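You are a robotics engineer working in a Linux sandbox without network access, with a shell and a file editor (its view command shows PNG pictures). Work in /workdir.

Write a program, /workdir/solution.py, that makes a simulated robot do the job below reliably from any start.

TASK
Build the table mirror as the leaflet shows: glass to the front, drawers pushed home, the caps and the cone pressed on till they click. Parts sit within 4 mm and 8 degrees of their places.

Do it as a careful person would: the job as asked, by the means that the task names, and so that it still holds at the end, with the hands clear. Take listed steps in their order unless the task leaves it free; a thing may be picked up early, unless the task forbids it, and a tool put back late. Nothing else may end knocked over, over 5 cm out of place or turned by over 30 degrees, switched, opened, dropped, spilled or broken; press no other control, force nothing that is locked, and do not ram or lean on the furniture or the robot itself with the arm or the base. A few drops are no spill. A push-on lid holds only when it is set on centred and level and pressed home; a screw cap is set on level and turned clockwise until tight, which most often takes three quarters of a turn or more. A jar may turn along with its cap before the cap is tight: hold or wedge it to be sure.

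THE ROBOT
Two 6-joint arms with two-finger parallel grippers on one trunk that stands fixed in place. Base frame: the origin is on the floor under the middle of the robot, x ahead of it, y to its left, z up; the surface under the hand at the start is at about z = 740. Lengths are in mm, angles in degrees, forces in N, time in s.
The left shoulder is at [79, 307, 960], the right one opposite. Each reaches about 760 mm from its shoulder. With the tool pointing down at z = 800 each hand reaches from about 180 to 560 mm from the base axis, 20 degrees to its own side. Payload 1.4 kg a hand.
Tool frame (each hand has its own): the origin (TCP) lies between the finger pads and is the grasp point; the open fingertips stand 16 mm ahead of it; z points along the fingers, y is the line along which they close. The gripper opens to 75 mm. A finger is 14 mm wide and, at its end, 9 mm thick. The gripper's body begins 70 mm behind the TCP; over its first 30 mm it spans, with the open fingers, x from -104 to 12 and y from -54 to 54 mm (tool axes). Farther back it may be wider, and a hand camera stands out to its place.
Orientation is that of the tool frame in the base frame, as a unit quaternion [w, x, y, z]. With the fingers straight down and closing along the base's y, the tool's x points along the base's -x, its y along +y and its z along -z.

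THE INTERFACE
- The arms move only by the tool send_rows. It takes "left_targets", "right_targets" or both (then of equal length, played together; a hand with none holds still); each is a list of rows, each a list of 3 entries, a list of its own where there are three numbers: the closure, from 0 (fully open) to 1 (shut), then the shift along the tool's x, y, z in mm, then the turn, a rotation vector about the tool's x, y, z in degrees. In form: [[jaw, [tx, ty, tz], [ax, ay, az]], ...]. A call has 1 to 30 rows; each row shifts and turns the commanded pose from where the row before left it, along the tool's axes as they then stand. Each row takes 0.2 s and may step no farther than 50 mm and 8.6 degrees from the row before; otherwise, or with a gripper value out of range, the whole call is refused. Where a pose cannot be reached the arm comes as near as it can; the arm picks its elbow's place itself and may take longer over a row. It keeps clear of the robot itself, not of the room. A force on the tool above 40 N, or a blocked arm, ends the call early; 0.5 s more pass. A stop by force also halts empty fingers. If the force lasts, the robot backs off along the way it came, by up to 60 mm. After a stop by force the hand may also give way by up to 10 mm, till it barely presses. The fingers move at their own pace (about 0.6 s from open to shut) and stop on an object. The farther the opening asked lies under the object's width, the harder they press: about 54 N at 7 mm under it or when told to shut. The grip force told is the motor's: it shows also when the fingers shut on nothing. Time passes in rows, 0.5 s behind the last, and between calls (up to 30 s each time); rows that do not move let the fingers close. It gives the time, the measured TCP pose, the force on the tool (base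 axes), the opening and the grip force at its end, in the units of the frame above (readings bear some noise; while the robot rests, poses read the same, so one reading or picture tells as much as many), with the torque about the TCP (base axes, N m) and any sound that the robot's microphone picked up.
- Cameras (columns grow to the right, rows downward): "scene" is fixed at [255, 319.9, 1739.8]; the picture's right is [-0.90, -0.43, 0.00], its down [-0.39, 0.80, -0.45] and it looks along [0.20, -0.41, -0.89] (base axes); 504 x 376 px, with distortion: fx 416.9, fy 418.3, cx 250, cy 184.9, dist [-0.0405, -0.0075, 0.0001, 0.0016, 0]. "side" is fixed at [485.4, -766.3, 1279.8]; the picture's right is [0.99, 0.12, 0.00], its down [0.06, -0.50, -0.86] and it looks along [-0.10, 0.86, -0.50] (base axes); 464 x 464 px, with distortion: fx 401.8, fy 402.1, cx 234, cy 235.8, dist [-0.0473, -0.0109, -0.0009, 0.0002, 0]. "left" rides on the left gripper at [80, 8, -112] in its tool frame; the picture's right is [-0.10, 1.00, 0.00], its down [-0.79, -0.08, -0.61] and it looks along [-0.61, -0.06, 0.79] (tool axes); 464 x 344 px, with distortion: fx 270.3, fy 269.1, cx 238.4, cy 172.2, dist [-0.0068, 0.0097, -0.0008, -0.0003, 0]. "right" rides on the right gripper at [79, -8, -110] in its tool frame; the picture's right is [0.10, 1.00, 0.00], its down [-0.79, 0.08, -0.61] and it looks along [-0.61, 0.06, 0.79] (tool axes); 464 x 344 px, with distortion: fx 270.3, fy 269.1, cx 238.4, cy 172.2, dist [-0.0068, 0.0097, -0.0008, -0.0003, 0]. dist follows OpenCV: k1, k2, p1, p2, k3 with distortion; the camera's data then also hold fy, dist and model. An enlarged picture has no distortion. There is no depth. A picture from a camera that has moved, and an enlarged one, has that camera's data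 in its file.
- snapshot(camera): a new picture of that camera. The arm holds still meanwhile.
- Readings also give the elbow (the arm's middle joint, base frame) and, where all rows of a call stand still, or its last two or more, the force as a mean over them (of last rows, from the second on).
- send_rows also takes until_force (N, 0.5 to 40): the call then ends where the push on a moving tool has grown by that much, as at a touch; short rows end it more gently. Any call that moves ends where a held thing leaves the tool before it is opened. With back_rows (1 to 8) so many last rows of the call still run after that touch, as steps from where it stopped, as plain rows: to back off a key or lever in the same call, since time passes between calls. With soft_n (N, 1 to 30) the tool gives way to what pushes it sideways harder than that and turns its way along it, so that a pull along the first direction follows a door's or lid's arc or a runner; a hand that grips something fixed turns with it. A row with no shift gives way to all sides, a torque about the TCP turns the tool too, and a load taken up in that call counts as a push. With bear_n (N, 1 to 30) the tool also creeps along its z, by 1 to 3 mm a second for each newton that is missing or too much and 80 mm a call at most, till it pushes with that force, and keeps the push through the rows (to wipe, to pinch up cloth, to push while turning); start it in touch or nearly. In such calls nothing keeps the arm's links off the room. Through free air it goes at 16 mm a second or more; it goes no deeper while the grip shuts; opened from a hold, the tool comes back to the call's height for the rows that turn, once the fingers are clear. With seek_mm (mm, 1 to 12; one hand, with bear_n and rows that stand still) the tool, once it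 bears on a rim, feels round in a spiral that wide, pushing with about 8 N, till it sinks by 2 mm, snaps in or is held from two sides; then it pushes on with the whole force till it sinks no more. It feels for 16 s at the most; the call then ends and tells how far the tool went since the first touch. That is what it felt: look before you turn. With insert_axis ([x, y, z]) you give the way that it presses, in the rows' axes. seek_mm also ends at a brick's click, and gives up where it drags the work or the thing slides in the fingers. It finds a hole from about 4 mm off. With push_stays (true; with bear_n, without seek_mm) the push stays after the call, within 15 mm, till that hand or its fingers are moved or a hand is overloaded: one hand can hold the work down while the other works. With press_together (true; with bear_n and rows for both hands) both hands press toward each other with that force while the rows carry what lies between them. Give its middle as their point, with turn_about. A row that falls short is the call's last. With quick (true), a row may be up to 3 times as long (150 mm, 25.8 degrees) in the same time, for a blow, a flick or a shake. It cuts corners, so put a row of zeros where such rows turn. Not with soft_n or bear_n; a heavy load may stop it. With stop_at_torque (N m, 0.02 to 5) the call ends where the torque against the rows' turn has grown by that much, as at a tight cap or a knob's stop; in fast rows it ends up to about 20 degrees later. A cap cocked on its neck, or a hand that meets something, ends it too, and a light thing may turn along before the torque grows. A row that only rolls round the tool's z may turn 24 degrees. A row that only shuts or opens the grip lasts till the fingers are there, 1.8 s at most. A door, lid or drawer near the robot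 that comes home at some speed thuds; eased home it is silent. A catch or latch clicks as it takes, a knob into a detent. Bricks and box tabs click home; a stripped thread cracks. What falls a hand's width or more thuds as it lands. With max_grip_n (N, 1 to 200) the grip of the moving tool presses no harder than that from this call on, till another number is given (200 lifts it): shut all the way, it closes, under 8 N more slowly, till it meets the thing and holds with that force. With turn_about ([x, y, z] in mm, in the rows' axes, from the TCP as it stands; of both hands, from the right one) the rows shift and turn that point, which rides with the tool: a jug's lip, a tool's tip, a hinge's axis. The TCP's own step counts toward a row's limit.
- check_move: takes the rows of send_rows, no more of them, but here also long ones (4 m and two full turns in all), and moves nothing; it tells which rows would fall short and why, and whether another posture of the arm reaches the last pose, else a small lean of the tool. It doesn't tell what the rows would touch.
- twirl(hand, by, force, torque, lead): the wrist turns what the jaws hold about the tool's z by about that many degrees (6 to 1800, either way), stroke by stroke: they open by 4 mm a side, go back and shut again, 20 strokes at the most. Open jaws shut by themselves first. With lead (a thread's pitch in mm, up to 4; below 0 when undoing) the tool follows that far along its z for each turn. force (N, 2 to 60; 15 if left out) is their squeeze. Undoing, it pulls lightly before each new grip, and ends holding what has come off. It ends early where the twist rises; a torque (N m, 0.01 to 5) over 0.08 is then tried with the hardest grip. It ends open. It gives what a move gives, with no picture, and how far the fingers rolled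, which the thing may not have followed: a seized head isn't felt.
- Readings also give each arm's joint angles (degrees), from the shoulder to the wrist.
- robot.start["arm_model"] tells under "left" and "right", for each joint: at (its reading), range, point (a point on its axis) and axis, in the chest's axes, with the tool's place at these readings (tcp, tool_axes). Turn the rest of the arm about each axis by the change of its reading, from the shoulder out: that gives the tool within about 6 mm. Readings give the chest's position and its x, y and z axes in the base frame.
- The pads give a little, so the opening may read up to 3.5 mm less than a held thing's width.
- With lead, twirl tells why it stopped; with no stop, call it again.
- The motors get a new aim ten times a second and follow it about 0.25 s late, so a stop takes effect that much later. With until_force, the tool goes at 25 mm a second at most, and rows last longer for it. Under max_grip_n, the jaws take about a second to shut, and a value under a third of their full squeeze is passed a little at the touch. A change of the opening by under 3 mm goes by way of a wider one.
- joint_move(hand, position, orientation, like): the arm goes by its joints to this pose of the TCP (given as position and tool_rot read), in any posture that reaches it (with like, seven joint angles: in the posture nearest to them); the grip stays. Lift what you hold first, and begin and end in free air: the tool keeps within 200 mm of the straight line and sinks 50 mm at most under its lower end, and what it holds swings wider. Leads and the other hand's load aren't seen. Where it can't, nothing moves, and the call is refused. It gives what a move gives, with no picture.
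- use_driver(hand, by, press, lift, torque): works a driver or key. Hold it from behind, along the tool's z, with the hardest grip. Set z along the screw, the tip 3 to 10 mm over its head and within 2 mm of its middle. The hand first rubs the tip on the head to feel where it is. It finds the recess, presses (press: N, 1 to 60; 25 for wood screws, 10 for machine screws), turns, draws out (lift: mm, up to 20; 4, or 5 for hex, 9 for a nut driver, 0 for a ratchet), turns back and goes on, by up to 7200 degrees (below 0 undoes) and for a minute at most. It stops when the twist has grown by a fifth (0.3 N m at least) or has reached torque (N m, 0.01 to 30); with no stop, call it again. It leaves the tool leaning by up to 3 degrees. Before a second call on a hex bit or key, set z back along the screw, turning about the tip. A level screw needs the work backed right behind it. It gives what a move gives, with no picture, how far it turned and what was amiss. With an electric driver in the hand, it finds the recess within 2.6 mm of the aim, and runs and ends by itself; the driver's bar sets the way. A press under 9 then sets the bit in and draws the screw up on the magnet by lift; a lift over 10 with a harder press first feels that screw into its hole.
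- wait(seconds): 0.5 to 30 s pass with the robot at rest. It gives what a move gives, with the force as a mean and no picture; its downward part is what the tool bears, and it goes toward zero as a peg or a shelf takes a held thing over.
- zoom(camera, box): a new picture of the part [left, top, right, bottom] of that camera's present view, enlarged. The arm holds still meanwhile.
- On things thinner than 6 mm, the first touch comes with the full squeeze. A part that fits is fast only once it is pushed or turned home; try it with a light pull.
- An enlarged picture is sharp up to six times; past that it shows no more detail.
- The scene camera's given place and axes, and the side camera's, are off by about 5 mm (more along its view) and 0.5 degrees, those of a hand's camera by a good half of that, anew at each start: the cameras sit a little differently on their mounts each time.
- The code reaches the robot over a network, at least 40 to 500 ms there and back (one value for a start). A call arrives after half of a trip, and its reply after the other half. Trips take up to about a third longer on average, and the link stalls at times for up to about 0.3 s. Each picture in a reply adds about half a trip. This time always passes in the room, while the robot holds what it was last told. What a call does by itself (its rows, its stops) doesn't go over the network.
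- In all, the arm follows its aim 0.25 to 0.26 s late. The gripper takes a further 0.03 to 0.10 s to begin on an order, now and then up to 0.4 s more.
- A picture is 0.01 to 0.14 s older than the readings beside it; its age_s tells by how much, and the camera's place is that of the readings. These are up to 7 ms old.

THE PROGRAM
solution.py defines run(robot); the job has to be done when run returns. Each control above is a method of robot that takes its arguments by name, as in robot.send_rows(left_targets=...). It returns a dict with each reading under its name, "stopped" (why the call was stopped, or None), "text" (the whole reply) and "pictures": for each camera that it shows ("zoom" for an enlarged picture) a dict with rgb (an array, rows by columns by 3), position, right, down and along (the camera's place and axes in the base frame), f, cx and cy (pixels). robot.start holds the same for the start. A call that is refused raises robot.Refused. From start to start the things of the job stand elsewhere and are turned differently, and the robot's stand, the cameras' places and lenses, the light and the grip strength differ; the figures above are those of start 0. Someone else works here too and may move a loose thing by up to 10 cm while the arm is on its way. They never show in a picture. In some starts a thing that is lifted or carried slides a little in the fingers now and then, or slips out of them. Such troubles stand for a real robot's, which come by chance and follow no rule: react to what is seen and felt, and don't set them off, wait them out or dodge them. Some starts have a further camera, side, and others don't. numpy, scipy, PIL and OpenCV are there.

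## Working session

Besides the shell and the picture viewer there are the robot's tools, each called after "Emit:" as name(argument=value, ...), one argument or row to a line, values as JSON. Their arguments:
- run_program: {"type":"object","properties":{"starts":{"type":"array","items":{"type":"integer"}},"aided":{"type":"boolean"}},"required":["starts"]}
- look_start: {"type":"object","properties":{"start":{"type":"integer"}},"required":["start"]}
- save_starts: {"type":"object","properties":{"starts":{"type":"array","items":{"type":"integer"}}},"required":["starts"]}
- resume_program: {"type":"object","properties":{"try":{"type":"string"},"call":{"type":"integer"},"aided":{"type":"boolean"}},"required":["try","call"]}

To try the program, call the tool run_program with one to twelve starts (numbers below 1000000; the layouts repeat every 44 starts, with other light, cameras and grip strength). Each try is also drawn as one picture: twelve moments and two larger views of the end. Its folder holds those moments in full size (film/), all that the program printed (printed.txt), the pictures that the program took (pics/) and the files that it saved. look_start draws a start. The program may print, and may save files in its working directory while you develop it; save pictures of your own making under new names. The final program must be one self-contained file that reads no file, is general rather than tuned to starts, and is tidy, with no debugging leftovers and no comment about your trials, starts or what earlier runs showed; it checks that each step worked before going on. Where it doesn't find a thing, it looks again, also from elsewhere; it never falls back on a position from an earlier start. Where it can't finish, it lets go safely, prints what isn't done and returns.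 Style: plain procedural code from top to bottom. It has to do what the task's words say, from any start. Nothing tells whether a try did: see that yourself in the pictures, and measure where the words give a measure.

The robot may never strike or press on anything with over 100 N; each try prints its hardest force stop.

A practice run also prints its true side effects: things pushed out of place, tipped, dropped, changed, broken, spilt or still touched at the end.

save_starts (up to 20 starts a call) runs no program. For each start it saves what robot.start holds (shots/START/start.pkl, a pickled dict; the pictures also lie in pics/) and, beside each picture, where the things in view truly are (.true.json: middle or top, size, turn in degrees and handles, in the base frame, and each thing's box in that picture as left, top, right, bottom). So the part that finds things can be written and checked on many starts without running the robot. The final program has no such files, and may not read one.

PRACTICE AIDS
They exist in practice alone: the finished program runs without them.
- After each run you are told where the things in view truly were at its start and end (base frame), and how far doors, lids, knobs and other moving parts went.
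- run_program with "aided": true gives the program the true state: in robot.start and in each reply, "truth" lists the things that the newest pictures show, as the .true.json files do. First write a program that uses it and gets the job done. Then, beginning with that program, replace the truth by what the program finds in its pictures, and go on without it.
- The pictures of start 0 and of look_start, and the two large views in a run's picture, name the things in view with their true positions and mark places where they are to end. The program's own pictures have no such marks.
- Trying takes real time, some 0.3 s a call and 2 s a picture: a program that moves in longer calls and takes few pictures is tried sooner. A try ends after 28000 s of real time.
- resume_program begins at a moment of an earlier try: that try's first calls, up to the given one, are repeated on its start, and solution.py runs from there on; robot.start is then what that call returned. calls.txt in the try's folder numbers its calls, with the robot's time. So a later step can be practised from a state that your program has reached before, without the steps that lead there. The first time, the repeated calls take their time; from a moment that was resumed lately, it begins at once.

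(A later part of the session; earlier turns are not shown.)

```bash
cd /workdir; cat src/head.txt; cat src/cell.py
```

```text
"""Build the table mirror as the leaflet shows.

The fixed camera finds the parts by laying their shapes on its pictures. The hand cameras then tell where
the hands truly are, and guide each part into its seat.
"""
import cv2
import numpy as np
from scipy.linalg import block_diag
from scipy.spatial import ConvexHull
from scipy.spatial.transform import Rotation
from find import *
from kin import *


# ---------------------------------------------------------------- the robot, and where its hands truly are

JOB = {}       # the robot, its last readings, its cameras
ARM = {}       # for each hand: its calibration, its camera's mount, the opening asked
HELD = {}      # the part in a hand: hand, name, pose in the tool's frame, way of holding it
DONE = set()   # the parts that are known to sit as they should
ROOM_MIDDLE = pose((400, 0, FELT_Z))
DRIFT = 0.2    # degrees by which a joint's error wanders with the posture


class Trouble(Exception):
    """A step did not go as planned."""


def command(control, **arguments):
    try:
        reply = getattr(JOB['robot'], control)(**arguments)
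    except JOB['robot'].Refused as refusal:
        raise Trouble(f'the robot refused: {refusal}')
    if 'left_position' in reply:
        JOB['now'] = reply
    JOB['heard'] += ' ' + str(reply.get('heard', ''))
    return reply


def read_pose(hand):
    w, x, y, z = JOB['now'][hand + '_tool_rot']
    T = shifted(np.eye(4), JOB['now'][hand + '_position'])
    T[:3, :3] = Rotation.from_quat([x, y, z, w]).as_matrix()
    return T


def read_joints(hand):
    return inverse(hand, read_pose(hand))


def read_gap(hand):
    return JOB['now'][hand + '_finger_gap']


def errors_of(x):
    """Joint, tool and base errors in a calibration vector."""
    return x[:6] + x[6:12], pose(x[12:15], x[15:18]), ROOM_MIDDLE @ pose(x[18:21], x[21:]) @ inv(ROOM_MIDDLE)


def pose_at(hand, q, x=None):
    """The tool's true pose at these joint readings."""
    joints, tool, base = errors_of(ARM[hand]['x'] if x is None else x)
    return base @ forward(hand, q + joints) @ tool


def joints_for(hand, T):
    """The joint readings that truly give this tool pose, or these."""
    joints, tool, base = errors_of(ARM[hand]['x'])
    return inverse(hand, inv(base) @ T @ inv(tool)) - joints


def tool_pose(hand):
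    return pose_at(hand, read_joints(hand))


def begin(robot):
    for store in (JOB, ARM, HELD, SEATED, DONE, PLACE, DOUBT, UNSURE, PHANTOMS):
        store.clear()
    JOB.update(robot=robot, now=robot.start, casts={}, fix={}, drops={}, heard='', troubles=0, tight=[])
    command('wait', seconds=0.5)
    for hand in SIDE:
        view = take_view(hand)
        ARM[hand] = {'x': np.zeros(24), 'q': read_joints(hand), 'gap': 75.0,
                     'mount': inv(read_pose(hand)) @ view['told'], 'lens': {'K': view['K'], 'size': view['size']},
                     'P': spread(*[2.5] * 6, *[DRIFT] * 6, 2, 2, 3, 0.4, 0.4, 0.4, 9, 9, 5, 0.4, 0.4, 0.6)}


def hand_doubt(hand, pivot):
    """How the tool moves, about the pivot, with each number of the calibration; this ages with the posture."""
    arm, q = ARM[hand], read_joints(hand)
    fade = np.ones(24)
    fade[6:12] = np.exp(-0.02 - np.abs(q - arm['q']).max() / 25)
    arm['x'], arm['q'] = arm['x'] * fade, q
    arm['P'] = arm['P'] * np.outer(fade, fade) + np.diag(DRIFT ** 2 * (1 - fade ** 2))
    back = inv(pose_at(hand, q))
    return np.array([as_vector(pose_at(hand, q, arm['x'] + 0.1 * d) @ back, pivot) / 0.1 for d in np.eye(24)]).T


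def learn(hand, H, error, cov):
    """Take in a measured error of the tool's pose, with the covariance that is left of it."""
    arm = ARM[hand]
    before = H @ arm['P'] @ H.T
    gain = arm['P'] @ H.T @ np.linalg.inv(before)
    arm['x'] = arm['x'] + gain @ error
    arm['P'] = arm['P'] - gain @ (before - cov) @ gain.T


# ---------------------------------------------------------------- looking

def camera_pose(camera, told):
    return tool_pose(camera) @ ARM[camera]['mount'] if camera in ARM else JOB['fix'].get(camera, np.eye(4)) @ told


def take_view(camera, box=None):
    if box is None:
        view = make_view(command('snapshot', camera=camera)['pictures'][camera])
    else:
        view = make_view(command('zoom', camera=camera, box=[int(round(b)) for b in box])['pictures']['zoom'])
    view['cam'] = camera_pose(camera, view['told'])
    view.update(cast=np.median(JOB['casts'].get(camera, [(0, 0)]), axis=0).tolist(), shaded=camera in ARM)
    return view


def sight_of(hand, T):
    """The view, without a picture, that the hand's camera has with the tool at T."""
    return dict(ARM[hand]['lens'], cam=T @ ARM[hand]['mount'])


def zoom_on(hand, pts):
    """An enlarged view that holds the points."""
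    wide = sight_of(hand, tool_pose(hand))
    uv = np.clip(project(wide, pts)[0], 0, wide['size'])
    size = wide['size'] * np.clip((np.ptp(uv, axis=0) / wide['size']).max() * 1.2, 1 / 3.5, 1)
    corner = np.clip((uv.min(axis=0) + uv.max(axis=0) - size) / 2, 0, wide['size'] - size)
    return take_view(hand, np.r_[corner, corner + size])


def load_of(hand, T):
    """What the hand at pose T carries, as a list of (shape, pose)."""
    if HELD.get('hand') != hand:
        return []
    return moved(T @ HELD['T'], [(shape_of(HELD['name']), np.eye(4))] + riders_of(HELD['name']))


def held_pose():
    return tool_pose(HELD['hand']) @ HELD['T']


def hands_in_view():
    """The grippers, their load and the trunk, as (shape, pose, margin)."""
    parts = [part for hand in SIDE for part in gripper_at(tool_pose(hand), read_gap(hand)) + load_of(hand, tool_pose(hand))]
    return [part + (1.2,) for part in parts + [TRUNK]]


def match_room(views, name, slack, others, pivot, cov, start, move=np.eye(4)):
    """Lay all known things on the views, from first guesses of their shared motion and of the named one's own."""
    names = [other for other in PLACE if other != name and other not in SEATED]
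    riders = [rider for rider in unsteady() if rider in PLACE]
    groups = [firm_body(other) for other in [name] + names] + [[thing(rider)] for rider in riders]
    slacks = [slack] + [DOUBT[other] for other in names] + [spread(3, 3, 1.5, 1.5, 1.5, 1.5)] * len(riders)
    moves = [start, move] + [np.eye(4)] * len(names) + [move if name == 'chest' else np.eye(4)] * len(riders)
    fit = adjust(views, groups, slacks, others, pivot, cov, moves)
    return dict(fit, matched=fit['share'] @ fit['amount'])


def check_glass(view, others):
    """Turn the mirror's pose about if the view shows its painted back where the glass should be."""
    T = PLACE['mirror']
    pts = apply(T, along_y(np.vstack([circle(r, -5) for r in (20, 40)])))
    pts = pts[in_picture(view, project(view, pts)[0])]
    u, v = project(view, pts[unhidden(view, pts, [], others + screens(['mirror']))])[0].round().astype(int).T
    if len(u) > 20 and unit((T - view['cam'])[:3, 3]) @ T[:3, 1] > 0.4 and colour_map(view, 'rose')[v, u].mean() > 0.75:
        PLACE['mirror'] = T @ ABOUT
        unseat('mirror')
        raise Trouble('the mirror faces the other way')


def check_knob(view, name, others):
    """Turn a drawer's pose about if the view shows its knob at the other end."""
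    poses = [PLACE[name], PLACE[name] @ pose((0, DRAWER_LENGTH, 0)) @ ABOUT]
    fits = [locate([view], [(shape_of(name), T)], others + screens([name]), leeway(name, 2, 1.5), 600) for T in poses]
    own, about = (fit['amount'] * (fit['score'] - 0.3) for fit in fits)
    if about > 1.2 * own + 5:
        PLACE[name] = fits[1]['move'] @ poses[1]
        raise Trouble(f'the {name} faces the other way')


def look(hand, name='board', near=(), anew=False):
    """Find the hand's camera among the known things, the named one from it, and what the hand holds.

    near gives points worth an enlarged view; anew says that the thing may have been pushed about.
    Tells whether the thing is 'found', 'hidden' or 'gone', or whether the view is 'unclear'.
    """
    pivot = apply(tool_pose(hand), (-20, 0, -100))
    H = hand_doubt(hand, pivot)
    cov, slack = H @ ARM[hand]['P'] @ H.T, DOUBT[name] + anew * leeway(name, 1.5, 1)
    T, views, others = tool_pose(hand), [take_view(hand)], hands_in_view()
    views[0]['mask'] = covered(views[0], [other[:2] for other in others[:-1]], 3)
    starts = search(views[0], [thing(n) for n in PLACE], others, pivot, 1.5 * cov, 4000, keep=2)
    fit = max((match_room(views, name, slack, others, pivot, cov, M) for _, M in starts), key=lambda f: f['matched'], default=None)
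    verdict = 'found' if fit and fit['matched'] > max(40, 0.35 * fit['amount'].sum()) else 'unclear'
    shared, move = fit['moves'][:2] if verdict == 'found' else (np.eye(4), np.eye(4))
    if verdict == 'found' and anew:
        body = moved(shared, [thing(n) for n in body_of(name)])
        around = others + [(shape, shared @ at, grow) for shape, at, grow in screens(body_of(name))]
        seen = locate(views, body, around, slack + leeway(name, 5, 3.5))
        if seen['score'] > FOUND and seen['amount'] > 8 and (seen['share'] > 0.52 or name == 'chest'):
            move = inv(shared) @ seen['move'] @ shared
            step = as_vector(move, middle_of(*thing(name)))
            slack = slack + np.outer(step, step)
        else:
            verdict = 'hidden' if outline(views[0], body, around)[2].sum() < 1.2 * shape_of(name)['radius'] / 4 else 'gone'
    if len(near) and verdict in ('found', 'hidden'):
        views.append(zoom_on(hand, apply(shared, near)))
    if verdict != 'unclear':
        fit = match_room(views, name, slack, others, pivot, cov, shared, move)
        shared = fit['moves'][0]
        learn(hand, H, as_vector(inv(shared), pivot), fit['covs'][0])
    if verdict == 'found' and name != 'board':
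        settle_on(name, fit['moves'][1] @ PLACE[name], fit['covs'][1])
    JOB['views'] = [dict(view, cam=inv(shared) @ view['cam']) for view in views]
    if verdict == 'found':
        JOB['casts'].setdefault(hand, []).append(cast_seen(JOB['views'][0], hands_in_view() + screens()))
    if verdict == 'found' and 'mirror' in PLACE:
        check_glass(JOB['views'][0], others)
    if verdict == 'found' and anew and name in DRAWERS and not lies_flat(name):
        check_knob(JOB['views'][0], name, others)
    if HELD.get('hand') == hand:
        find_held(inv(shared) @ T)
    return verdict


def measure(name, seat, play):
    """Find a part round a seat on the chest in the last look's views, given its play there.

    Gives its pose in the chest's frame, its score, and whether enough of it is in view to tell.
    """
    part = (shape_of(name), PLACE['chest'] @ seat)
    others = hands_in_view() + screens([name], -0.3)
    cov = cov_about(play, PLACE['chest'] @ pose(middle_of(part[0], seat)), middle_of(*part))
    views = sorted(JOB['views'], key=lambda view: outline(view, [part], others)[2].sum())
    fit = locate(views, [part], others, cov, 1000, False)
    plain = outline(views[-1], [part], others)[2].sum() > 12
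    return inv(PLACE['chest']) @ fit['move'] @ part[1], fit['score'], plain


def shift_held(T, fit):
    """Take in a fit of the held part; the mirror lies flat between the pads, which is surer than a view of its edge."""
    if fit['score'] > FOUND:
        at = inv(T) @ fit['move'] @ T @ HELD['T']
        if HELD['name'] == 'mirror':
            at = pose(turn=np.degrees(np.cross(at[:3, 1], (0, np.sign(at[1, 1]), 0)))) @ at
            at[1, 3] = 0
        HELD.update(T=at, way=dict(HELD['way'], G=inv(at)))


def find_held(T):
    """Measure in the last look's views how the held part lies in the fingers of the tool at T; it may have slid there."""
    part = load_of(HELD['hand'], T)
    others = [finger + (1.0,) for finger in gripper_at(T, read_gap(HELD['hand'])) + [TRUNK]] + screens()
    middle, aslant = middle_of(*part[0]), 6 if kind_of(HELD['name']) in ROUND else 0.6
    usual, slid = (cov_about(c, T, middle) for c in (spread(1, 0.7, 1, 0.6, 1.5, 0.6), spread(5, 0.7, 5, aslant, 9, 0.6)))
    fit, wider = (locate(JOB['views'], part, others, cov, tries, False) for cov, tries in ((usual, 600), (slid, 3000)))
    shift_held(T, wider if wider['share'] > fit['share'] + 0.08 and wider['score'] > fit['score'] else fit)


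def look_across(hand, near):
    """The holding hand's camera cannot tell well how far off things are: measure its load from this other hand."""
    view, T = zoom_on(hand, near), tool_pose(HELD['hand'])
    load = load_of(HELD['hand'], T)
    others = hands_in_view() + screens([name for name in body_of('chest') if name not in unsteady()])
    chest = locate([view], firm_body('chest'), others, spread(2.5, 2.5, 1.5, 0.3, 0.3, 0.8), 1500, False)
    if chest['score'] > FOUND:
        view['cam'] = inv(chest['move']) @ view['cam']
        ray = np.r_[3 * unit(near.mean(axis=0) - apply(T, ARM[HELD['hand']]['mount'][:3, 3])), 0, 0, 0]
        others = [finger + (2.0,) for finger in gripper_at(T, read_gap(HELD['hand']))] + screens()
        shift_held(T, locate([view], load, others, spread(0.8, 0.8, 0.8, 1, 1, 1) + np.outer(ray, ray), 1000, False))


def tune_mount(hand, cov):
    """Correct the camera's mount by where it sees the fingers; gives the covariance that is left."""
    wide, T = take_view(hand), tool_pose(hand)
    parts = gripper_at(T, read_gap(hand))
    tips = apply(T, box((-20, 8), (-read_gap(hand) / 2 - 8, read_gap(hand) / 2 + 8), (-25, 15)))
    if cov is None:
        cov = cov_about(spread(3.5, 3.5, 3.5, 0.25, 0.25, 0.25), wide['cam'], middle_of(*parts[0]))
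    fit = locate([zoom_on(hand, tips), wide], parts[:2], [parts[2] + (2.0,)], cov, 2500, False)
    if fit['share'] < 0.6:
        return cov
    ARM[hand]['mount'] = inv(T) @ inv(fit['move']) @ wide['cam']
    return 2 * fit['cov']


def fix_camera(camera, wide, view):
    """Correct a fixed camera's place by the known things; the first one, which finds the board, also by the trunk."""
    first, eye, cov = not JOB['fix'], view['cam'][:3, 3], spread(6, 6, 9, 0.5, 0.5, 0.5)
    slack, others = DOUBT.get('board', spread(10, 10, 0.05, 0.02, 0.02, 2)), [TRUNK + (15,)]
    fit = max((match_room([view], 'board', slack, others, eye, cov, M)
               for _, M in search(view, [thing(name) for name in PLACE], others, eye, cov)), key=lambda f: f['matched'])
    fix = inv(fit['moves'][0])
    back = inv(find_ledge(dict(wide, cam=fix @ wide['cam']))) if first else np.eye(4)
    JOB['fix'][camera], view['cam'] = back @ fix, back @ fix @ view['cam']
    PLACE['board'], DOUBT['board'] = back @ fit['moves'][1] @ PLACE['board'], spread(0.7, 0.7, 0.1, 0.03, 0.03, 0.1)


def overview(camera):
    """A fixed camera's sharp view of the board and the table round it."""
    wide = take_view(camera)
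    if 'board' not in PLACE:
        PLACE['board'], wide['cast'] = find_board(wide)
        if PLACE['board'] is None:
            del PLACE['board']
            return None
    ground = apply(PLACE['board'], box(np.linspace(-370, 370, 20), np.linspace(-200, 280, 13), (0,)))
    above = apply(PLACE['board'], box((-300, 300), (-150, 150), (130,)))
    uv = project(wide, ground)[0]
    uv = uv[in_picture(wide, uv)]
    size = wide['size'] * min(1, 1.15 * wide['K'][0, 0] / project(wide, PLACE['board'][:3, 3])[1])
    counts = np.ceil((np.ptp(uv, axis=0) - 4) / (size - 4)).astype(int)
    tiles = [wide]
    for x, y, _ in box(*(np.linspace(a, b, n) for a, b, n in zip(uv.min(axis=0), uv.max(axis=0) - size, counts)), (0,)):
        corner = np.clip((x, y), 0, wide['size'] - size)
        if ((uv > corner + 6) & (uv < corner + size - 6)).all(axis=1).any():
            tiles.append(take_view(camera, np.r_[corner, corner + size]))
    view = dict(joined(tiles, np.vstack([ground, above]), 1.2), cast=wide['cast'])
    view['cast'] = cast_seen(view, [TRUNK + (15,)] + screens())
    JOB['casts'][camera] = [view['cast']]
    if camera not in JOB['fix']:
        fix_camera(camera, wide, view)
    return view


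def take_stock(view, names):
    """See that the named things are where they were, and search the view for the others, which may have fallen."""
    for name in [name for name in names if name in PLACE]:
        group = body_of(name)
        fit = locate([view], [thing(n) for n in group], screens(group), DOUBT[name] + leeway(name, 3, 2))
        if fit['score'] > FOUND:
            settle_on(name, fit['move'] @ PLACE[name], fit['cov'])
        elif name != 'stand':
            forget(name)
    for name in [name for name in names if name not in PLACE]:
        fallen = kind_of(name) in FALLEN and (name in DOUBT or JOB['troubles'] > 0)
        seek([view], name, blobs(view, name, 8 if kind_of(name) in ROUND else 3) + JOB['drops'].get(name, []), fallen)
        if name not in PLACE and kind_of(name) == 'cap' and fallen:
            tops = [apply(PLACE[top], box(range(-75, 76, 15), range(-45, 46, 15), (0,))) for top in TOPS if top in PLACE]
            seek([view], name, [(spot, UP) for top in tops for spot in top], False)
        if fallen:
            UNSURE.add(name)
```

```bash
cd /workdir; cat src/plan.py
```

```text
from move import *


# ---------------------------------------------------------------- choosing hand, grip and place

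DRAWER_OUT = 42.0     # how far a drawer still stands out when the fingers let go of it
CLEAR = 7.0           # how far before its seat's mouth a part is lined up
DEPTH = {'drawer': DRAWER_LENGTH - DRAWER_OUT, 'cone': 7.2, 'dish': 4.0, 'post': 22.0, 'mirror': FORK_DEPTH, 'cap': CAP_DEPTH}


def grip(at, heading, pitch, width, cost, seats=True, back=48):
    """A way to hold a part, with the pads' middle at a point of it; the hand stands back so far to look."""
    return {'G': tool_down(at, heading, pitch) @ pose((0, 0, -3)), 'pitch': pitch, 'width': width, 'cost': cost,
            'seats': seats, 'back': pose((0, 0, -back))}


def tips_of(pitch):
    """The fingers' lowest corner, from the pads' middle."""
    return apply(tool_down((0, 0, 0), 0, pitch), (7 * np.sign(pitch), 0, 13))


def grips_of(kind):
    if kind == 'chest':
        return [grip(at + (68,), heading, pitch, 22.4, abs(pitch - 10) / 30 + (heading % 180 == 0) * 0.6)
                for at in SOCKETS for heading in (0, 90, 180, 270) for pitch in (-12, 0, 12, 24, 36)]
    if kind == 'drawer':
        return ([grip((0, 4 + pitch / 4, 21), 90, pitch, 58, abs(pitch - 30) / 20 + max(21 - pitch, 0) / 3, back=72 - pitch / 3)
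                 for pitch in range(-6, 45, 6)]
                + [grip((0, y, 17), heading, pitch, 58, abs(pitch - 15) / 30 + abs(y - 45) / 60, False)
                   for y in (18, 45, 72) for heading in (90, -90) for pitch in (-12, 0, 15, 30, 40)]
                + [grip(at, heading + turn, pitch, 3, 3, False) for turn in (0, 180) for pitch in (0, 15, 30, 40)
                   for at, heading in (((0, 88.5, 24), 0), ((-27.5, 45, 24), 90), ((27.5, 45, 24), 90))])
    if kind == 'post':
        return [grip((0, 0, 66), heading, pitch, 13.8, abs(pitch - 24) / 20 + heading / 900)
                for heading in (0, 90) for pitch in (0, 12, 24, 36, 48)]
    if kind == 'mirror':
        return [grip(rot((0, side * angle, 0)) @ (0, 0, 46), 90 + 90 * side, pitch, 9.8, abs(angle) / 40 + (pitch < 0) * 0.5)
                for side in (-1, 1) for pitch, angle in ((-30, 0), (-30, -25), (-15, 0), (0, 0), (15, 0), (30, 0), (30, 25),
                                                         (45, 20), (45, 40), (56, 40))]
    tips, width = {'dish': (6.5, 44.2), 'cone': (3.5, 23.8), 'cap': (2.0, 26.6)}[kind]
    return [grip((0, 0, tips) - tips_of(pitch) * (pitch > 25, 0, 1), 0, pitch, width, abs(pitch - 12) / 25)
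            for pitch in (-12, -5, 3, 12, 22, 30, 37, 44)]


GRIPS = {kind_of(name): grips_of(kind_of(name)) for name in PARTS}


# where a part that lies anyhow is taken, and the directions across it, each as long as it is wide
SPANS = {'dish': ((0, 0, 9), circle(44, 0)), 'cone': ((0, 0, 5), circle(23.7, 0)), 'cap': ((0, 0, 7), circle(26.5, 0)),
         'post': ((0, 0, 58), [(13.8, 0, 0), (-13.8, 0, 0), (0, 13.8, 0), (0, -13.8, 0)]),
         'drawer': ((0, 42, 16), [(58, 0, 0), (-58, 0, 0), (0, 0, 31.2), (0, 0, -31.2)])}


def rough_grips(name):
    """The ways in reach to take a part however it lies: across it, with the fingertips just clear of what it lies on."""
    part, ways = PLACE[name], []
    at, spans = SPANS.get(kind_of(name), (None, []))
    for span in spans:
        y, width = part[:3, :3] @ unit(span), np.linalg.norm(span)
        for pitch in range(-40, 57, 8) if abs(y[2]) < 0.4 else ():
            T = tool_down(apply(part, at), np.degrees(np.arctan2(-y[0], y[1])), pitch, np.degrees(np.arcsin(y[2])))
            T = shifted(T @ pose((0, 0, -3)), 5 * UP)
            if any(np.isfinite(reach_cost(hand, [T, T])) for hand in SIDE):
                fingers = gripper_at(T, width + 20, 'hulls')[:2]
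                room = min(over_ground(fingers), room_round(fingers, set(PLACE) - set(TOPS)))
                ways.append(dict(grip(at, 0, pitch, width, abs(pitch - 8) / 30 + 8 * abs(y[2]), kind_of(name) == 'post'),
                                 G=inv(part) @ shifted(T, np.clip(3.5 - room, 0, 8) * UP)))
    return ways


def twins(name):
    """The turns of a part that leave it the same."""
    step = 15 if kind_of(name) in ROUND else 180 if kind_of(name) == 'post' else 360
    return np.array([pose(turn=(0, 0, yaw)) for yaw in range(0, 360, step)])


def pick_turns(name):
    """The turns in which a part may be taken, with their costs.

    The mirror may rock into the grip; a small part may be taken aslant, and then higher up for the lower finger's sake.
    """
    leans = np.array({'mirror': (0, 5, 9, 12, 15), 'cone': (0, -10, 10), 'cap': (0, -10, 10)}.get(kind_of(name), (0,)))
    rise = 0.4 * UP * (name != 'mirror')
    turns = np.array([twin @ pose(rise * abs(lean), (lean, 0, 0)) for lean in leans for twin in twins(name)])
    return turns, np.repeat((leans / 6) ** 2, len(twins(name)))


def lift_of(name, T):
    """The shift that frees a part at pose T."""
    if name == 'mirror':
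        return T[..., :3, 2] * np.where(T[..., 2, 3:] > FELT_Z + 100, FORK_DEPTH + CLEAR, 22)
    return UP * (27 if kind_of(name) == 'post' else 20)


def opening(name, way):
    return min(75, way['width'] + (38 if name == 'mirror' else 20))


def along(T, shift):
    out = np.array(T)
    out[..., :3, 3] += shift
    return out


def reach_cost(hand, poses):
    """Cost of coming near the joints' limits, the trunk or the table, and of a stretched arm, which is unsteady."""
    joints = [joints_for(hand, T) for T in poses]
    margin = np.min([margin_of(q) for q in joints], axis=0)
    stretch = np.maximum(44 - np.minimum(joints[0][..., 2], joints[1][..., 2]), 0)
    corners = np.array([ARM[hand]['mount'][:, 3], (11, -58, -62, 1), (11, 58, -62, 1), (12, 0, 0, 1)]).T
    by_trunk = tool_down((250, 60 * SIDE[hand], 790), 0, 10)
    misread = max(((by_trunk - forward(hand, joints_for(hand, by_trunk))) @ corners)[0].mean() - 3, 0)
    room = np.min([np.maximum(T[..., 0, :] @ corners - misread - (190, 176, 176, 176), T[..., 2, :] @ corners - 873).min(axis=-1)
                   for T in poses], axis=0)
    lowest = np.array([(-104, -54, -68, 1), (-104, 54, -68, 1), ARM[hand]['mount'] @ (0, -13, 0, 1), ARM[hand]['mount'] @ (0, -13, -26, 1)]).T
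    aloft = (poses[0][..., 2, :] @ lowest).min(axis=-1) > FELT_Z + 8
    cost = (np.maximum(14 - margin, 0) ** 2 + np.maximum(14 - room, 0) ** 2 + 1.5 * stretch ** 2) / 40
    return np.where((margin > 0) & (room > 0) & aloft, cost, np.inf)


def stops_of(part, way, shift):
    """Tool poses at a part's pose (or poses): holding it, with it shifted clear, and standing back from it."""
    T = part @ way['G']
    return T, along(T, shift), T @ way['back']


def room_cost(room):
    return np.inf if room < 2.5 else max(14 - room, 0) ** 2 / 25


def out_of_sight(hand, T, spot, but):
    """Whether another thing stands between the spot and the camera of the hand at T."""
    eye = apply(T, ARM[hand]['mount'][:3, 3])
    return any(hidden_by(shape, at, eye, spot[None], grow)[0] for shape, at, grow in screens(but, 4.0))


def pick_room(hand, name, way, part):
    stops = stops_of(part, way, lift_of(name, part))
    room = min(min(room_round(hand_at(hand, T, gap), [name]), arm_room(hand, T), trunk_room(hand, T),
                   over_ground(hand_at(hand, T, 0)[2:]) - 6)
               for T, gap in zip(stops + stops[:1], (opening(name, way), way['width'], opening(name, way), way['width'])))
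    return min(room, 6) if out_of_sight(hand, stops[2], stops[0][:3, 3], [name]) else room


def place_room(hand, name, way, part, shift, onto):
    stops, shape, own = stops_of(part, way, shift), shape_of(name), body_of(name)
    hands = [hand_at(hand, T, min(75, way['width'] + 10)) for T in stops]
    room = min(min(room_round(pieces[2:], own), arm_room(hand, T, own), trunk_room(hand, T), over_ground(pieces[2:]) - 6,
                   room_round(pieces[:2], own + onto), room_round(pieces[:2], own) + 7 * bool(onto))
               for T, pieces in zip(stops, hands))
    holders = onto + list(SEATED) if onto else ['stand'] * (name == 'mirror')
    room = min(room, room_round([(shape, part), (shape, along(part, shift))], own + holders))
    screened = out_of_sight(hand, stops[1], part[:3, 3] + shift, own + ['chest', 'post 1', 'post 2'] * bool(onto))
    return min(room, 4) if screened else room


def reach_table(name, parts, shift, ways):
    """Cost of reaching each pose of a part with each hand and grip."""
    return np.array([[reach_cost(hand, stops_of(parts, way, shift)) for way in ways] for hand in SIDE])


def plan_carry(name, goals, costs, shift, onto=(), then=None, rough=False):
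    """The best hand, grip, turn to take the part in and goal to bring it to (along -shift), or None.

    then gives a further cost for a goal; it is asked only about the promising ones.
    After troubles, chance has a say, so that the same one is not met again.
    """
    in_hand, rough = HELD.get('name') == name, rough or lies_flat(name)
    ways = [HELD['way']] if in_hand else rough_grips(name) if rough else GRIPS[kind_of(name)]
    ways = [way for way in ways if way['seats'] or not onto]
    if not ways or not len(goals):
        return None
    if in_hand:
        turns, taking = [np.eye(4)], np.array([[[0.0 if hand == HELD['hand'] else np.inf]] for hand in SIDE])
    else:
        turns, turn_costs = (np.eye(4)[None], 0) if rough else pick_turns(name)
        starts = PLACE[name] @ turns
        taking = reach_table(name, starts, lift_of(name, starts), ways) + turn_costs + [[way['cost']] for way in ways]
        taking += np.random.default_rng(JOB['troubles']).random(taking.shape) * min(JOB['troubles'], 3)
    leaving = reach_table(name, goals, shift, ways) + costs
    checked, asked = set(), []
    while len(checked) < 400:
        total = taking.min(axis=2) + leaving.min(axis=2)
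        h, w = np.unravel_index(total.argmin(), total.shape)
        hand, i, j = list(SIDE)[h], taking[h, w].argmin(), leaving[h, w].argmin()
        if np.isinf(total[h, w]):
            break
        if not in_hand and ('take', h, w, i) not in checked:
            checked.add(('take', h, w, i))
            taking[h, w, i] += room_cost(pick_room(hand, name, ways[w], starts[i]))
        elif ('leave', h, w, j) not in checked:
            checked.add(('leave', h, w, j))
            leaving[h, w, j] += room_cost(place_room(hand, name, ways[w], goals[j], shift, list(onto)))
        elif then and j not in asked:
            asked.append(j)
            further = max(then(goals[j]) - costs[j] - 1.5, 0)
            leaving[:, :, alike(goals, goals[j], 0.1, 35)] += min(further, 5)
            leaving[:, :, j] += max(further - 5, 0)
            if len(asked) == 15:
                leaving[:, :, np.setdiff1d(np.arange(len(goals)), asked)] = np.inf
        else:
            return {'hand': hand, 'way': ways[w], 'turn': turns[i], 'goal': goals[j], 'cost': total[h, w]}
    return None


def free_room(name, poses, but=(), outline_pts=None):
    """How far a part at each pose would lie from the other things; below 0 where it is off the board."""
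    cell, corner, board = 3.0, np.array([-420.0, -330.0]), inv(PLACE['board'])
    free = np.ones((220, 280), np.uint8)
    for other in PLACE:
        if other not in ('board', name, *but):
            pts = (apply(board @ PLACE[other], shape_of(other)['corners'])[:, :2] - corner) / cell
            cv2.fillConvexPoly(free, cv2.convexHull(pts.round().astype(np.int32)), 0)
    distance = np.minimum(cv2.distanceTransform(free, cv2.DIST_L2, 5), 300) * cell
    own = shape_of(name)['probes'] if outline_pts is None else outline_pts
    own = own[np.unique(np.round(apply(poses[0], own)[:, :2] / 12), axis=0, return_index=True)[1]]
    pts = ((board @ poses)[:, :2] @ np.c_[own, np.ones(len(own))].T).transpose(0, 2, 1)
    i, j = np.clip((pts - corner) / cell, 0, (279, 219)).round().astype(int).transpose(2, 0, 1)
    off_board = (np.abs(pts) > (294, 144)).any(axis=(1, 2))
    return np.where(off_board & (outline_pts is None), -1, distance[j, i].min(axis=1))


def board_poses(step, yaws):
    spots = box(np.arange(-270, 271, step), np.arange(-120, 121, step), (0,))
    return PLACE['board'] @ np.array([pose(p, (0, 0, yaw)) for p in spots for yaw in yaws])


LANE = box(np.linspace(-110, 110, 20), np.linspace(-175, 55, 20), (0,))     # what the work needs round the chest


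def lane_of(chest):
    return apply(chest, LANE)


def entry_of(name, seat):
    """Where the hand lets go of a part that goes to this seat, and the shift that has it clear of the seat."""
    clear = DEPTH[kind_of(name)] + CLEAR
    return (seat @ pose((0, -DRAWER_OUT - BAY_SUNK, 3)), FRONT * clear) if name in DRAWERS else (seat, UP * clear)


def work_costs(chests):
    """Cost of reaching all the open seats for each pose of the chest."""
    total = 0
    for name in [name for name in PARTS[1:] if name not in SEATED and name in PLACE]:
        ways = [way for way in GRIPS[kind_of(name)] if way['seats']]
        turns, turn_costs = pick_turns(name)
        starts = PLACE[name] @ turns
        taking = (reach_table(name, starts, lift_of(name, starts), ways) + turn_costs).min(axis=2)
        if kind_of(name) not in STAND_SEATS or lies_flat(name):
            taking = np.minimum(taking, 5)
        entry, shift = entry_of(name, seats_of(name)[-name.endswith('2')])
        goals = chests[:, None] @ entry @ twins(name)[::1 + (kind_of(name) in ROUND)]
        leaving = reach_table(name, goals, chests[:, None, :3, :3] @ shift, ways).min(axis=3)
        total = total + np.minimum((leaving + (taking + [way['cost'] for way in ways])[:, :, None]).min(axis=(0, 1)), 60)
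    return total


def askew(poses):
    """Cost of facing away from the robot."""
    return 3 * (1 + poses[:, 1, 0]) + 25 * np.maximum(poses[:, 1, 0] + 0.45, 0)


def chest_costs(poses, least_room):
    """How ill each pose of the chest suits the work: all seats should be in easy reach, with room in front."""
    room = free_room('chest', poses, ['dish', *SEATED])
    by_drawers = free_room('chest', poses, [name for name in PLACE if name not in DRAWERS or name in SEATED])
    lane = free_room('chest', poses, ['dish', *DRAWERS, *SEATED], LANE)
    in_front = sum(free_room('chest', poses, [n for n in PLACE if n != name or n in SEATED], LANE) < 3 for name in DRAWERS)
    costs = np.where(room < least_room, np.inf, np.maximum(22 - room, 0) ** 2 / 40 + np.maximum(45 - by_drawers, 0) ** 2 / 100
                     + (lane < 3) * 5 + 2 * in_front ** 2 + askew(poses)
                     + np.maximum(210 - poses[:, 0] @ (0, -185, 0, 1), 0) ** 2 / 40 * (not DONE >= set(DRAWERS)))
    chosen = np.argsort(costs)[:min(500, np.isfinite(costs).sum())]
    work = np.full(len(poses), np.inf)
    work[chosen] = work_costs(poses[chosen])
    return costs + work


def crowding(chest):
    """What the stand and the small parts add to the cost of bringing the drawers to a chest at this pose."""
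    places, total = dict(PLACE), 0
    for name in ['dish', *DRAWERS, *SEATED]:
        PLACE.pop(name, None)
    PLACE['chest'], ways = chest, [way for way in GRIPS['drawer'] if way['seats']]
    for name in [name for name in DRAWERS if name not in SEATED]:
        entry, shift = entry_of(name, seats_of(name)[0])
        goal, shift, best = chest @ entry, chest[:3, :3] @ shift, 60
        costs = reach_table(name, goal[None], shift, ways)[..., 0] + [way['cost'] for way in ways]
        for h, w in zip(*np.unravel_index(np.argsort(costs, axis=None), costs.shape)):
            if costs[h, w] < best - 0.5:
                best = min(best, costs[h, w] + room_cost(place_room(list(SIDE)[h], name, ways[w], goal, shift, ['chest'])))
        total += best - min(costs.min(), 60)
    PLACE.update(places)
    return total


def chest_places():
    """Poses for the chest on the board, with their costs; the places that have proved cramped cost more."""
    poses = board_poses(12, range(-60, 61, 10))
    costs = chest_costs(poses, 5) + sum(12 * alike(poses, cramped, 0.3, 40) for cramped in JOB['tight'])
    asked = np.zeros(len(poses), bool)
    for _ in range(25):
        if asked[costs.argmin()]:
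            break
        near = alike(poses, poses[costs.argmin()], 0.1, 18) & ~asked
        costs[near] += crowding(poses[costs.argmin()])
        asked |= near
    return poses[asked], costs[asked]


def whereabouts(name):
    return held_pose() if HELD.get('name') == name else PLACE[name]


def spare_poses(name, avoid=None):
    """Free poses for putting a part by, on the board or in the stand, with their costs."""
    kind = kind_of(name)
    if kind == 'mirror':
        poses = np.array([PLACE['stand'] @ STAND_SEATS[kind][0] @ turn for turn in (np.eye(4), ABOUT) if 'stand' in PLACE]).reshape(-1, 4, 4)
        room = np.array([room_round([(shape_of(name), T)], [name, 'stand']) for T in poses])
    else:
        poses = board_poses(30, (0,) if kind in ROUND else range(0, 360, 30))
        room = free_room(name, poses, SEATED if name == 'chest' else ())
    middles = (poses @ np.r_[shape_of(name)['middle'], 1])[:, :3]
    costs = np.maximum(30 - room, 0) ** 2 / 100 + np.linalg.norm(middles - middle_of(shape_of(name), whereabouts(name)), axis=1) / 150
    if avoid is not None and kind != 'mirror':
        distance = np.linalg.norm(middles[:, None, :2] - avoid[None, :, :2], axis=2).min(axis=1)
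        costs += np.clip(shape_of(name)['radius'] + 22 - distance, 0, 40) / 2
    keep = room > 8
    return (poses[keep][:, None] @ twins(name)).reshape(-1, 4, 4), np.repeat(costs[keep], len(twins(name)))


RIGHTS_ITSELF = {'drawer': 42, 'dish': 45, 'cone': 24, 'cap': 30}     # the tilt from which a part falls back on its foot


def plan_rescue(name):
    """A plan to put a part by as upright as can be; else across the arm's reach, where the wrist can right it next."""
    shape, now, safe = shape_of(name), whereabouts(name), RIGHTS_ITSELF.get(kind_of(name), 0)
    tilt, goals, costs = tilt_of(now), [], []
    options = {(min(angle, tilt), tuple(unit(np.cross(now[:3, 2], UP) + 0.05 * now[:3, 0]))) for angle in (0, safe / 2, safe, 100, 180)}
    if tilt > 160 and kind_of(name) in ROUND:
        options = [(left, s * np.cross(UP, toward_shoulder(hand, now))) for left in (90, 102) for s in (-1, 1) for hand in SIDE]
    for left, axis in options:
        T = pose(turn=(tilt - left) * np.array(axis)) @ now
        T = shifted(T, -np.r_[middle_of(shape, T)[:2], apply(T, shape['corners'])[:, 2].min()])
        poses = board_poses(40, range(0, 360, 15)) @ T
        room = free_room(name, poses)
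        poses, room = poses[room > 15], room[room > 15]
        outward = poses[:, :2, 3] - np.c_[np.full(len(poses), BASE_X), np.sign(poses[:, 1, 3]) * BASE_Y]
        reach, lengthwise = np.linalg.norm(outward, axis=1), np.abs(np.sum(unit(outward) * poses[:, :2, 2], axis=1))
        goals.append(poses)
        costs.append(np.maximum(60 - room, 0) ** 2 / 400 + np.abs(reach - 380) / 60
                     + (left / 15 if left <= safe else 10 + left / 30 + 6 * lengthwise))
    return plan_carry(name, np.vstack(goals), np.concatenate(costs), 20 * UP, rough=True)


def plan_detour(name, goals, costs, shift, onto=()):
    """A plan to put the part by where it can be taken again for one of the goals."""
    poses, spare_costs = spare_poses(name)
    if not len(poses) or lies_flat(name):
        return None
    ways = [way for way in GRIPS[kind_of(name)] if way['seats'] or not onto]
    onward = (reach_table(name, goals, shift, ways) + costs).min(axis=2) + [way['cost'] for way in ways]
    onward = (reach_table(name, poses, lift_of(name, poses), ways) + onward[:, :, None]).min(axis=(0, 1))
    if kind_of(name) in ROUND:
        onward = np.repeat(onward.reshape(-1, len(twins(name))).min(axis=1), len(twins(name)))

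    def then(spot):
        places, held = dict(PLACE), dict(HELD)
        PLACE[name] = spot
        HELD.clear()
        plan = plan_carry(name, goals, costs, shift, onto)
        PLACE.pop(name)
        PLACE.update(places)
        HELD.update(held)
        return plan['cost'] + spare_costs[np.abs(poses - spot).sum(axis=(1, 2)).argmin()] if plan else np.inf

    return plan_carry(name, poses, spare_costs + onward, 20 * UP, then=then)
```

```bash
cd /workdir; cat src/move.py
```

```text
from cell import *


# ---------------------------------------------------------------- keeping clear

def block(xs, ys, zs):
    return make_shape([(box(xs, ys, zs), '')], step=200, skin_step=500)


# the table, the board, and the space beside the board in which other things may stand (in the board's frame)
GROUND = [block((-900, 900), (-200, 900), (-90, -8)), block((-300, 300), (-150, 150), (-20, 0))]
LEFT_OF = [block((-400, 0), (-140, 330), (-8, 85)), block((-400, -50), (-140, 330), (-8, 142))]
RIGHT_OF = block((0, 400), (-200, 330), (-8, 45))
BEHIND = make_shape([(np.vstack([box((-260, 280), (0, 300), (-8,)), box((-260, 280), (70, 300), (260,))]), '')],
                    step=200, skin_step=500)


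BARE = (-325, 195)     # how far to the left of the board's middle, and behind it, the table is sure to be bare


def note_elbow_room():
    """The table is likely to be bare as far out as a part lies on it, and a little farther."""
    pts = np.vstack([apply(inv(PLACE['board']) @ PLACE[name], shape_of(name)['corners']) for name in PLACE if name != 'board'])
    left, back = JOB.get('elbow room', BARE)
    JOB['elbow room'] = min(left, pts[:, 0].min() - 34), max(back, pts[:, 1].max() + 25)


def hand_at(hand, T, gap):
    return gripper_at(T, gap, 'hulls') + [(SHAPES['bracket'], T), (SHAPES['camera'], T @ ARM[hand]['mount'])]


def wall_room(probes, left, back, far):
    walls = [(LEFT_OF[0], (left, 0, 0)), (LEFT_OF[1], (left, 0, 0)), (RIGHT_OF, (335, 0, 0)), (BEHIND, (0, back, 0))]
    return min(distance_to(shape, PLACE['board'] @ pose(at), probes, far) for shape, at in walls) + 4


def room_round(pieces, but=(), far=25.0):
    """Least distance, up to far, of the (shape, pose) pieces from the things and from what is beside the board."""
    probes = np.vstack([apply(T, shape['probes']) for shape, T in pieces])
    room = wall_room(probes, *BARE, far)
    if room < 6:
        room = min(6 + room / 12, wall_room(probes, *JOB['elbow room'], far))
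    return min([room] + [distance_between(piece, thing(name), far) for piece in pieces for name in PLACE
                         if name != 'board' and name not in but])


def over_ground(pieces):
    probes = np.vstack([apply(T, shape['probes']) for shape, T in pieces])
    return min(distance_to(shape, PLACE['board'], probes) for shape in GROUND)


def arm_room(hand, T, but=()):
    """Least distance of the wrist and the forearm from the things."""
    frames = links(hand, inverse(hand, T))
    elbow, wrist, last = (frames[i][:3, 3] for i in (2, 3, 4))
    pts = np.array([last, wrist, 0.7 * wrist + 0.3 * elbow])
    return min(distance_to(*thing(name), pts, 80) for name in PLACE if name not in but) - 42


def trunk_room(hand, T):
    """Least distance of the hand from the robot's trunk, as the hand truly lies and as the robot reads it."""
    return min(distance_to(*TRUNK, apply(at, shape['probes'])) - spare - (13 if k < 3 else 0)
               for tool, spare in ((T, 3), (forward(hand, joints_for(hand, T)), 0))
               for k, (shape, at) in enumerate(hand_at(hand, tool, 75) + load_of(hand, tool)))


def arms_apart(hand, T):
    """Least distance of the arm with its tool at T from the other arm, beyond what the robot by itself keeps between them."""
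    chains, ends = [], [(-80, 0, -85), (40, 0, -115), (0, 0, -30)]
    for side, tool in ((hand, T), (OTHER[hand], tool_pose(OTHER[hand]))):
        elbow, wrist, last = (frame[:3, 3] for frame in links(side, inverse(side, tool))[2:5])
        chains.append(np.vstack([elbow, (elbow + wrist) / 2, wrist, last, apply(tool, ends)]))
    room = np.linalg.norm(chains[0][:, None] - chains[1], axis=2).min() - 175
    return max(room, 6 + room / 25)


def clearance(hand, T):
    pieces = hand_at(hand, T, ARM[hand]['gap']) + load_of(hand, T)
    return min(room_round(pieces), over_ground(pieces), arm_room(hand, T), trunk_room(hand, T), arms_apart(hand, T))


# ---------------------------------------------------------------- moving

def aim_of(hand):
    """The joint readings that the arm would have if it touched nothing."""
    return read_joints(hand) if ARM[hand].get('aim') is None else ARM[hand]['aim']


def jaw_of(hand):
    return 1 - ARM[hand]['gap'] / 75 if HELD.get('hand') != hand else 1.0


def still_held():
    return read_gap(HELD['hand']) > max(HELD['way']['width'] - 5.5, 1.0)


def rows_through(hand, joints):
    rows, last = [], forward(hand, aim_of(hand))
    for q in joints:
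        T = forward(hand, q)
        rows.append([float(jaw_of(hand)), (inv(last) @ T)[:3, 3].tolist(), rotvec(inv(last) @ T).tolist()])
        last = T
    return rows


def play(hand, rows, **options):
    """Send the rows; tells whether they were stopped at a touch that was asked for."""
    ARM[hand]['aim'] = None
    for first in range(0, len(rows), 30):
        reply = command('send_rows', **{hand + '_targets': rows[first:first + 30]}, **options)
        stopped = reply['stopped']
        if 'would meet' in reply['text']:
            raise Trouble(f'the {hand} hand came too near the trunk or the other arm')
        if HELD.get('hand') == hand and not still_held():
            JOB['drops'][HELD['name']] = [(middle_of(shape_of(HELD['name']), held_pose()), UP)]
            raise Trouble(f"the {HELD['name']} has left the fingers")
        if stopped and 'until_force' not in options:
            raise Trouble(f'the {hand} arm was stopped: {stopped}')
        if stopped:
            return True
    return False


def line(A, B, step):
    distance, angle = gap_between(A, B)
    n = int(max(distance / step, angle / min(5, step / 4))) + 1
    return np.array([blend(A, B, (i + 1) / n) for i in range(n)])


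def slide(hand, *stops, step=12.0, **options):
    """Go straight from each true pose to the next."""
    stops = [pose_at(hand, aim_of(hand)), *stops]
    poses = np.vstack([line(A, B, step) for A, B in zip(stops, stops[1:])])
    return play(hand, rows_through(hand, joints_for(hand, poses)), **options)


def push(hand, *stops, step=3.0):
    """Aim at the poses though something may be in the way; gives how far the soft arm stays behind the last."""
    slide(hand, *stops, step=step)
    ARM[hand]['aim'] = joints_for(hand, stops[-1])
    return stops[-1][:3, 3] - tool_pose(hand)[:3, 3]


def move_to(hand, T, step=12.0, within=1.3):
    """Go straight to T and take up what the soft joints leave over; tells whether nothing held the hand off."""
    for tries in range(3):
        distance, angle = gap_between(tool_pose(hand), T)
        if tries and distance > 5:
            return False
        if distance < within and angle < within / 1.5:
            break
        slide(hand, T, step=step)
    return True


def set_gap(hand, gap):
    ARM[hand]['gap'], aim = float(np.clip(gap, 0, 75)), ARM[hand].get('aim')
    play(hand, [[jaw_of(hand), [0, 0, 0], [0, 0, 0]]])
    ARM[hand]['aim'] = aim


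def toward_shoulder(hand, T):
    return unit((BASE_X - T[0, 3], SIDE[hand] * BASE_Y - T[1, 3], 0))


def raised(hand, T, height):
    """T lifted by the height; where the joints ask for it, drawn toward the shoulder or lifted less."""
    inward = toward_shoulder(hand, T)
    options = sorted(box(np.linspace(0, height, 8), range(0, 200, 10), (0,)), key=lambda o: 3 * o[0] + o[1])
    poses = np.array([shifted(T, (height - less) * UP + d * inward) for less, d, _ in options])
    return poses[np.minimum(margin_of(joints_for(hand, poses)), 3).argmax()]


def leg(hand, qa, qb, step=24.0):
    """Joint angles from one posture to another: along a straight line where the joints allow it."""
    joints = np.vstack([qa, joints_for(hand, line(pose_at(hand, qa), pose_at(hand, qb), step))])
    if np.abs(np.diff(joints, axis=0)).max() < 12 and margin_of(joints).min() > min(margin_of(joints[[0, -1]]).min(), 4) - 1:
        return joints[1:]
    turn = np.abs(qb - qa)
    return np.linspace(qa, qb, int(max(turn[:3].sum() * 8 / step, turn.sum() / 7)) + 2)[1:]


def bends(hand, start, goal):
    """Postures by way of which to go from one pose to another: none, then ever higher ones, then with the arm folded."""
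    yield []
    for height in max(start[2, 3], goal[2, 3]) + np.array([0, 25, 50, 85, 125, 170]):
        up, down = ([raised(hand, T, lift) for lift in sorted({min(height - T[2, 3], 75), height - T[2, 3]})] for T in (start, goal))
        yield [joints_for(hand, T) for T in up + down[::-1]]
    yield [np.r_[joints_for(hand, T)[0], PARKED[1:5], joints_for(hand, T)[5]] for T in (start, goal)]


def route(hand, goal):
    """The lowest way to the goal that keeps clear, as joint angles, with its least clearance."""
    start, best = tool_pose(hand), (-999.0, None)
    enough = min(16, clearance(hand, start) - 2, clearance(hand, goal) - 2)
    for between in bends(hand, start, goal):
        postures = [read_joints(hand), *between, joints_for(hand, goal)]
        joints = np.vstack([leg(hand, a, b) for a, b in zip(postures, postures[1:])])
        room = 99.0
        for q in joints:
            room = min(room, clearance(hand, pose_at(hand, q)))
            if room < best[0]:
                break
        best = max(best, (room, joints), key=lambda b: b[0])
        if best[0] >= enough:
            break
    return best[1], best[0] - min(enough, 5)


def travel(hand, goal):
    joints, room = route(hand, goal)
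    if room < 0:
        raise Trouble(f'the {hand} hand has no free way')
    ARM[hand]['way out'] = None
    play(hand, rows_through(hand, joints))
    if HELD.get('hand') != hand and abs(read_gap(hand) - ARM[hand]['gap']) > 4:
        set_gap(hand, ARM[hand]['gap'])


def park(hand):
    if np.abs(read_joints(hand) - PARKED).max() < 4:
        return
    if 'board' in PLACE:
        travel(hand, pose_at(hand, PARKED))
    else:
        play(hand, rows_through(hand, np.linspace(read_joints(hand), PARKED, 24)[1:]))


def park_both():
    """Park the hands, first the one that has the freer way."""
    for hand in sorted(SIDE, key=lambda hand: -route(hand, pose_at(hand, PARKED))[1]) if 'board' in PLACE else SIDE:
        park(hand)


def viewpoint(hand, spot, distances, headings, pitches=(0, 12, 24)):
    """A free pose from which the hand's camera sees the spot a little above the fingers, or None."""
    for heading, distance, pitch in box(headings, distances, pitches):
        T = tool_down((0, 0, 0), heading, pitch)
        T = shifted(T, spot - apply(T @ ARM[hand]['mount'], distance * unit((0, -0.2, 1))))
        if margin_of(joints_for(hand, T)) > 8 and clearance(hand, T) > 20:
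            return T
    return None


def stand_off(hand, T):
    """A free pose above T, and near it."""
    ahead = unit(T[:3, :3] @ (-1, 0, 1) * (1, 1, 0))
    for up, on in sorted(box((45, 80, 120), (0, -40, 40), (0,))[:, :2], key=np.linalg.norm):
        at = raised(hand, shifted(T, on * ahead), up)
        if margin_of(joints_for(hand, at)) > 2 and clearance(hand, at) > 12:
            return at
    return T


def watch(T):
    """Bring the free hand, if it has a way, to where it best sees the load of the tool at T from another side."""
    holder, hand = HELD['hand'], OTHER[HELD['hand']]
    load = load_of(holder, T)
    middle, others = middle_of(*load[0]), [part + (1.2,) for part in gripper_at(T, read_gap(holder))] + screens()

    def worth(at):
        rays = (unit(middle - apply(tool, ARM[side]['mount'][:3, 3])) for side, tool in ((holder, T), (hand, at)))
        return outline(sight_of(hand, at), load, others)[2].sum() * np.linalg.norm(np.cross(*rays))

    ARM[hand]['gap'], spot = 75, (middle + middle_of(*thing('chest'))) / 2
    headings = (50, 35, 65, 20, 80)[:max(5 - JOB['troubles'], 0)]
    poses = [viewpoint(hand, spot, (420, 480, 360), [-SIDE[hand] * heading], (32, 22, 42)) for heading in headings]
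    for at in sorted((at for at in poses if at is not None), key=worth, reverse=True):
        if route(hand, at)[1] >= 0:
            return travel(hand, at)
```

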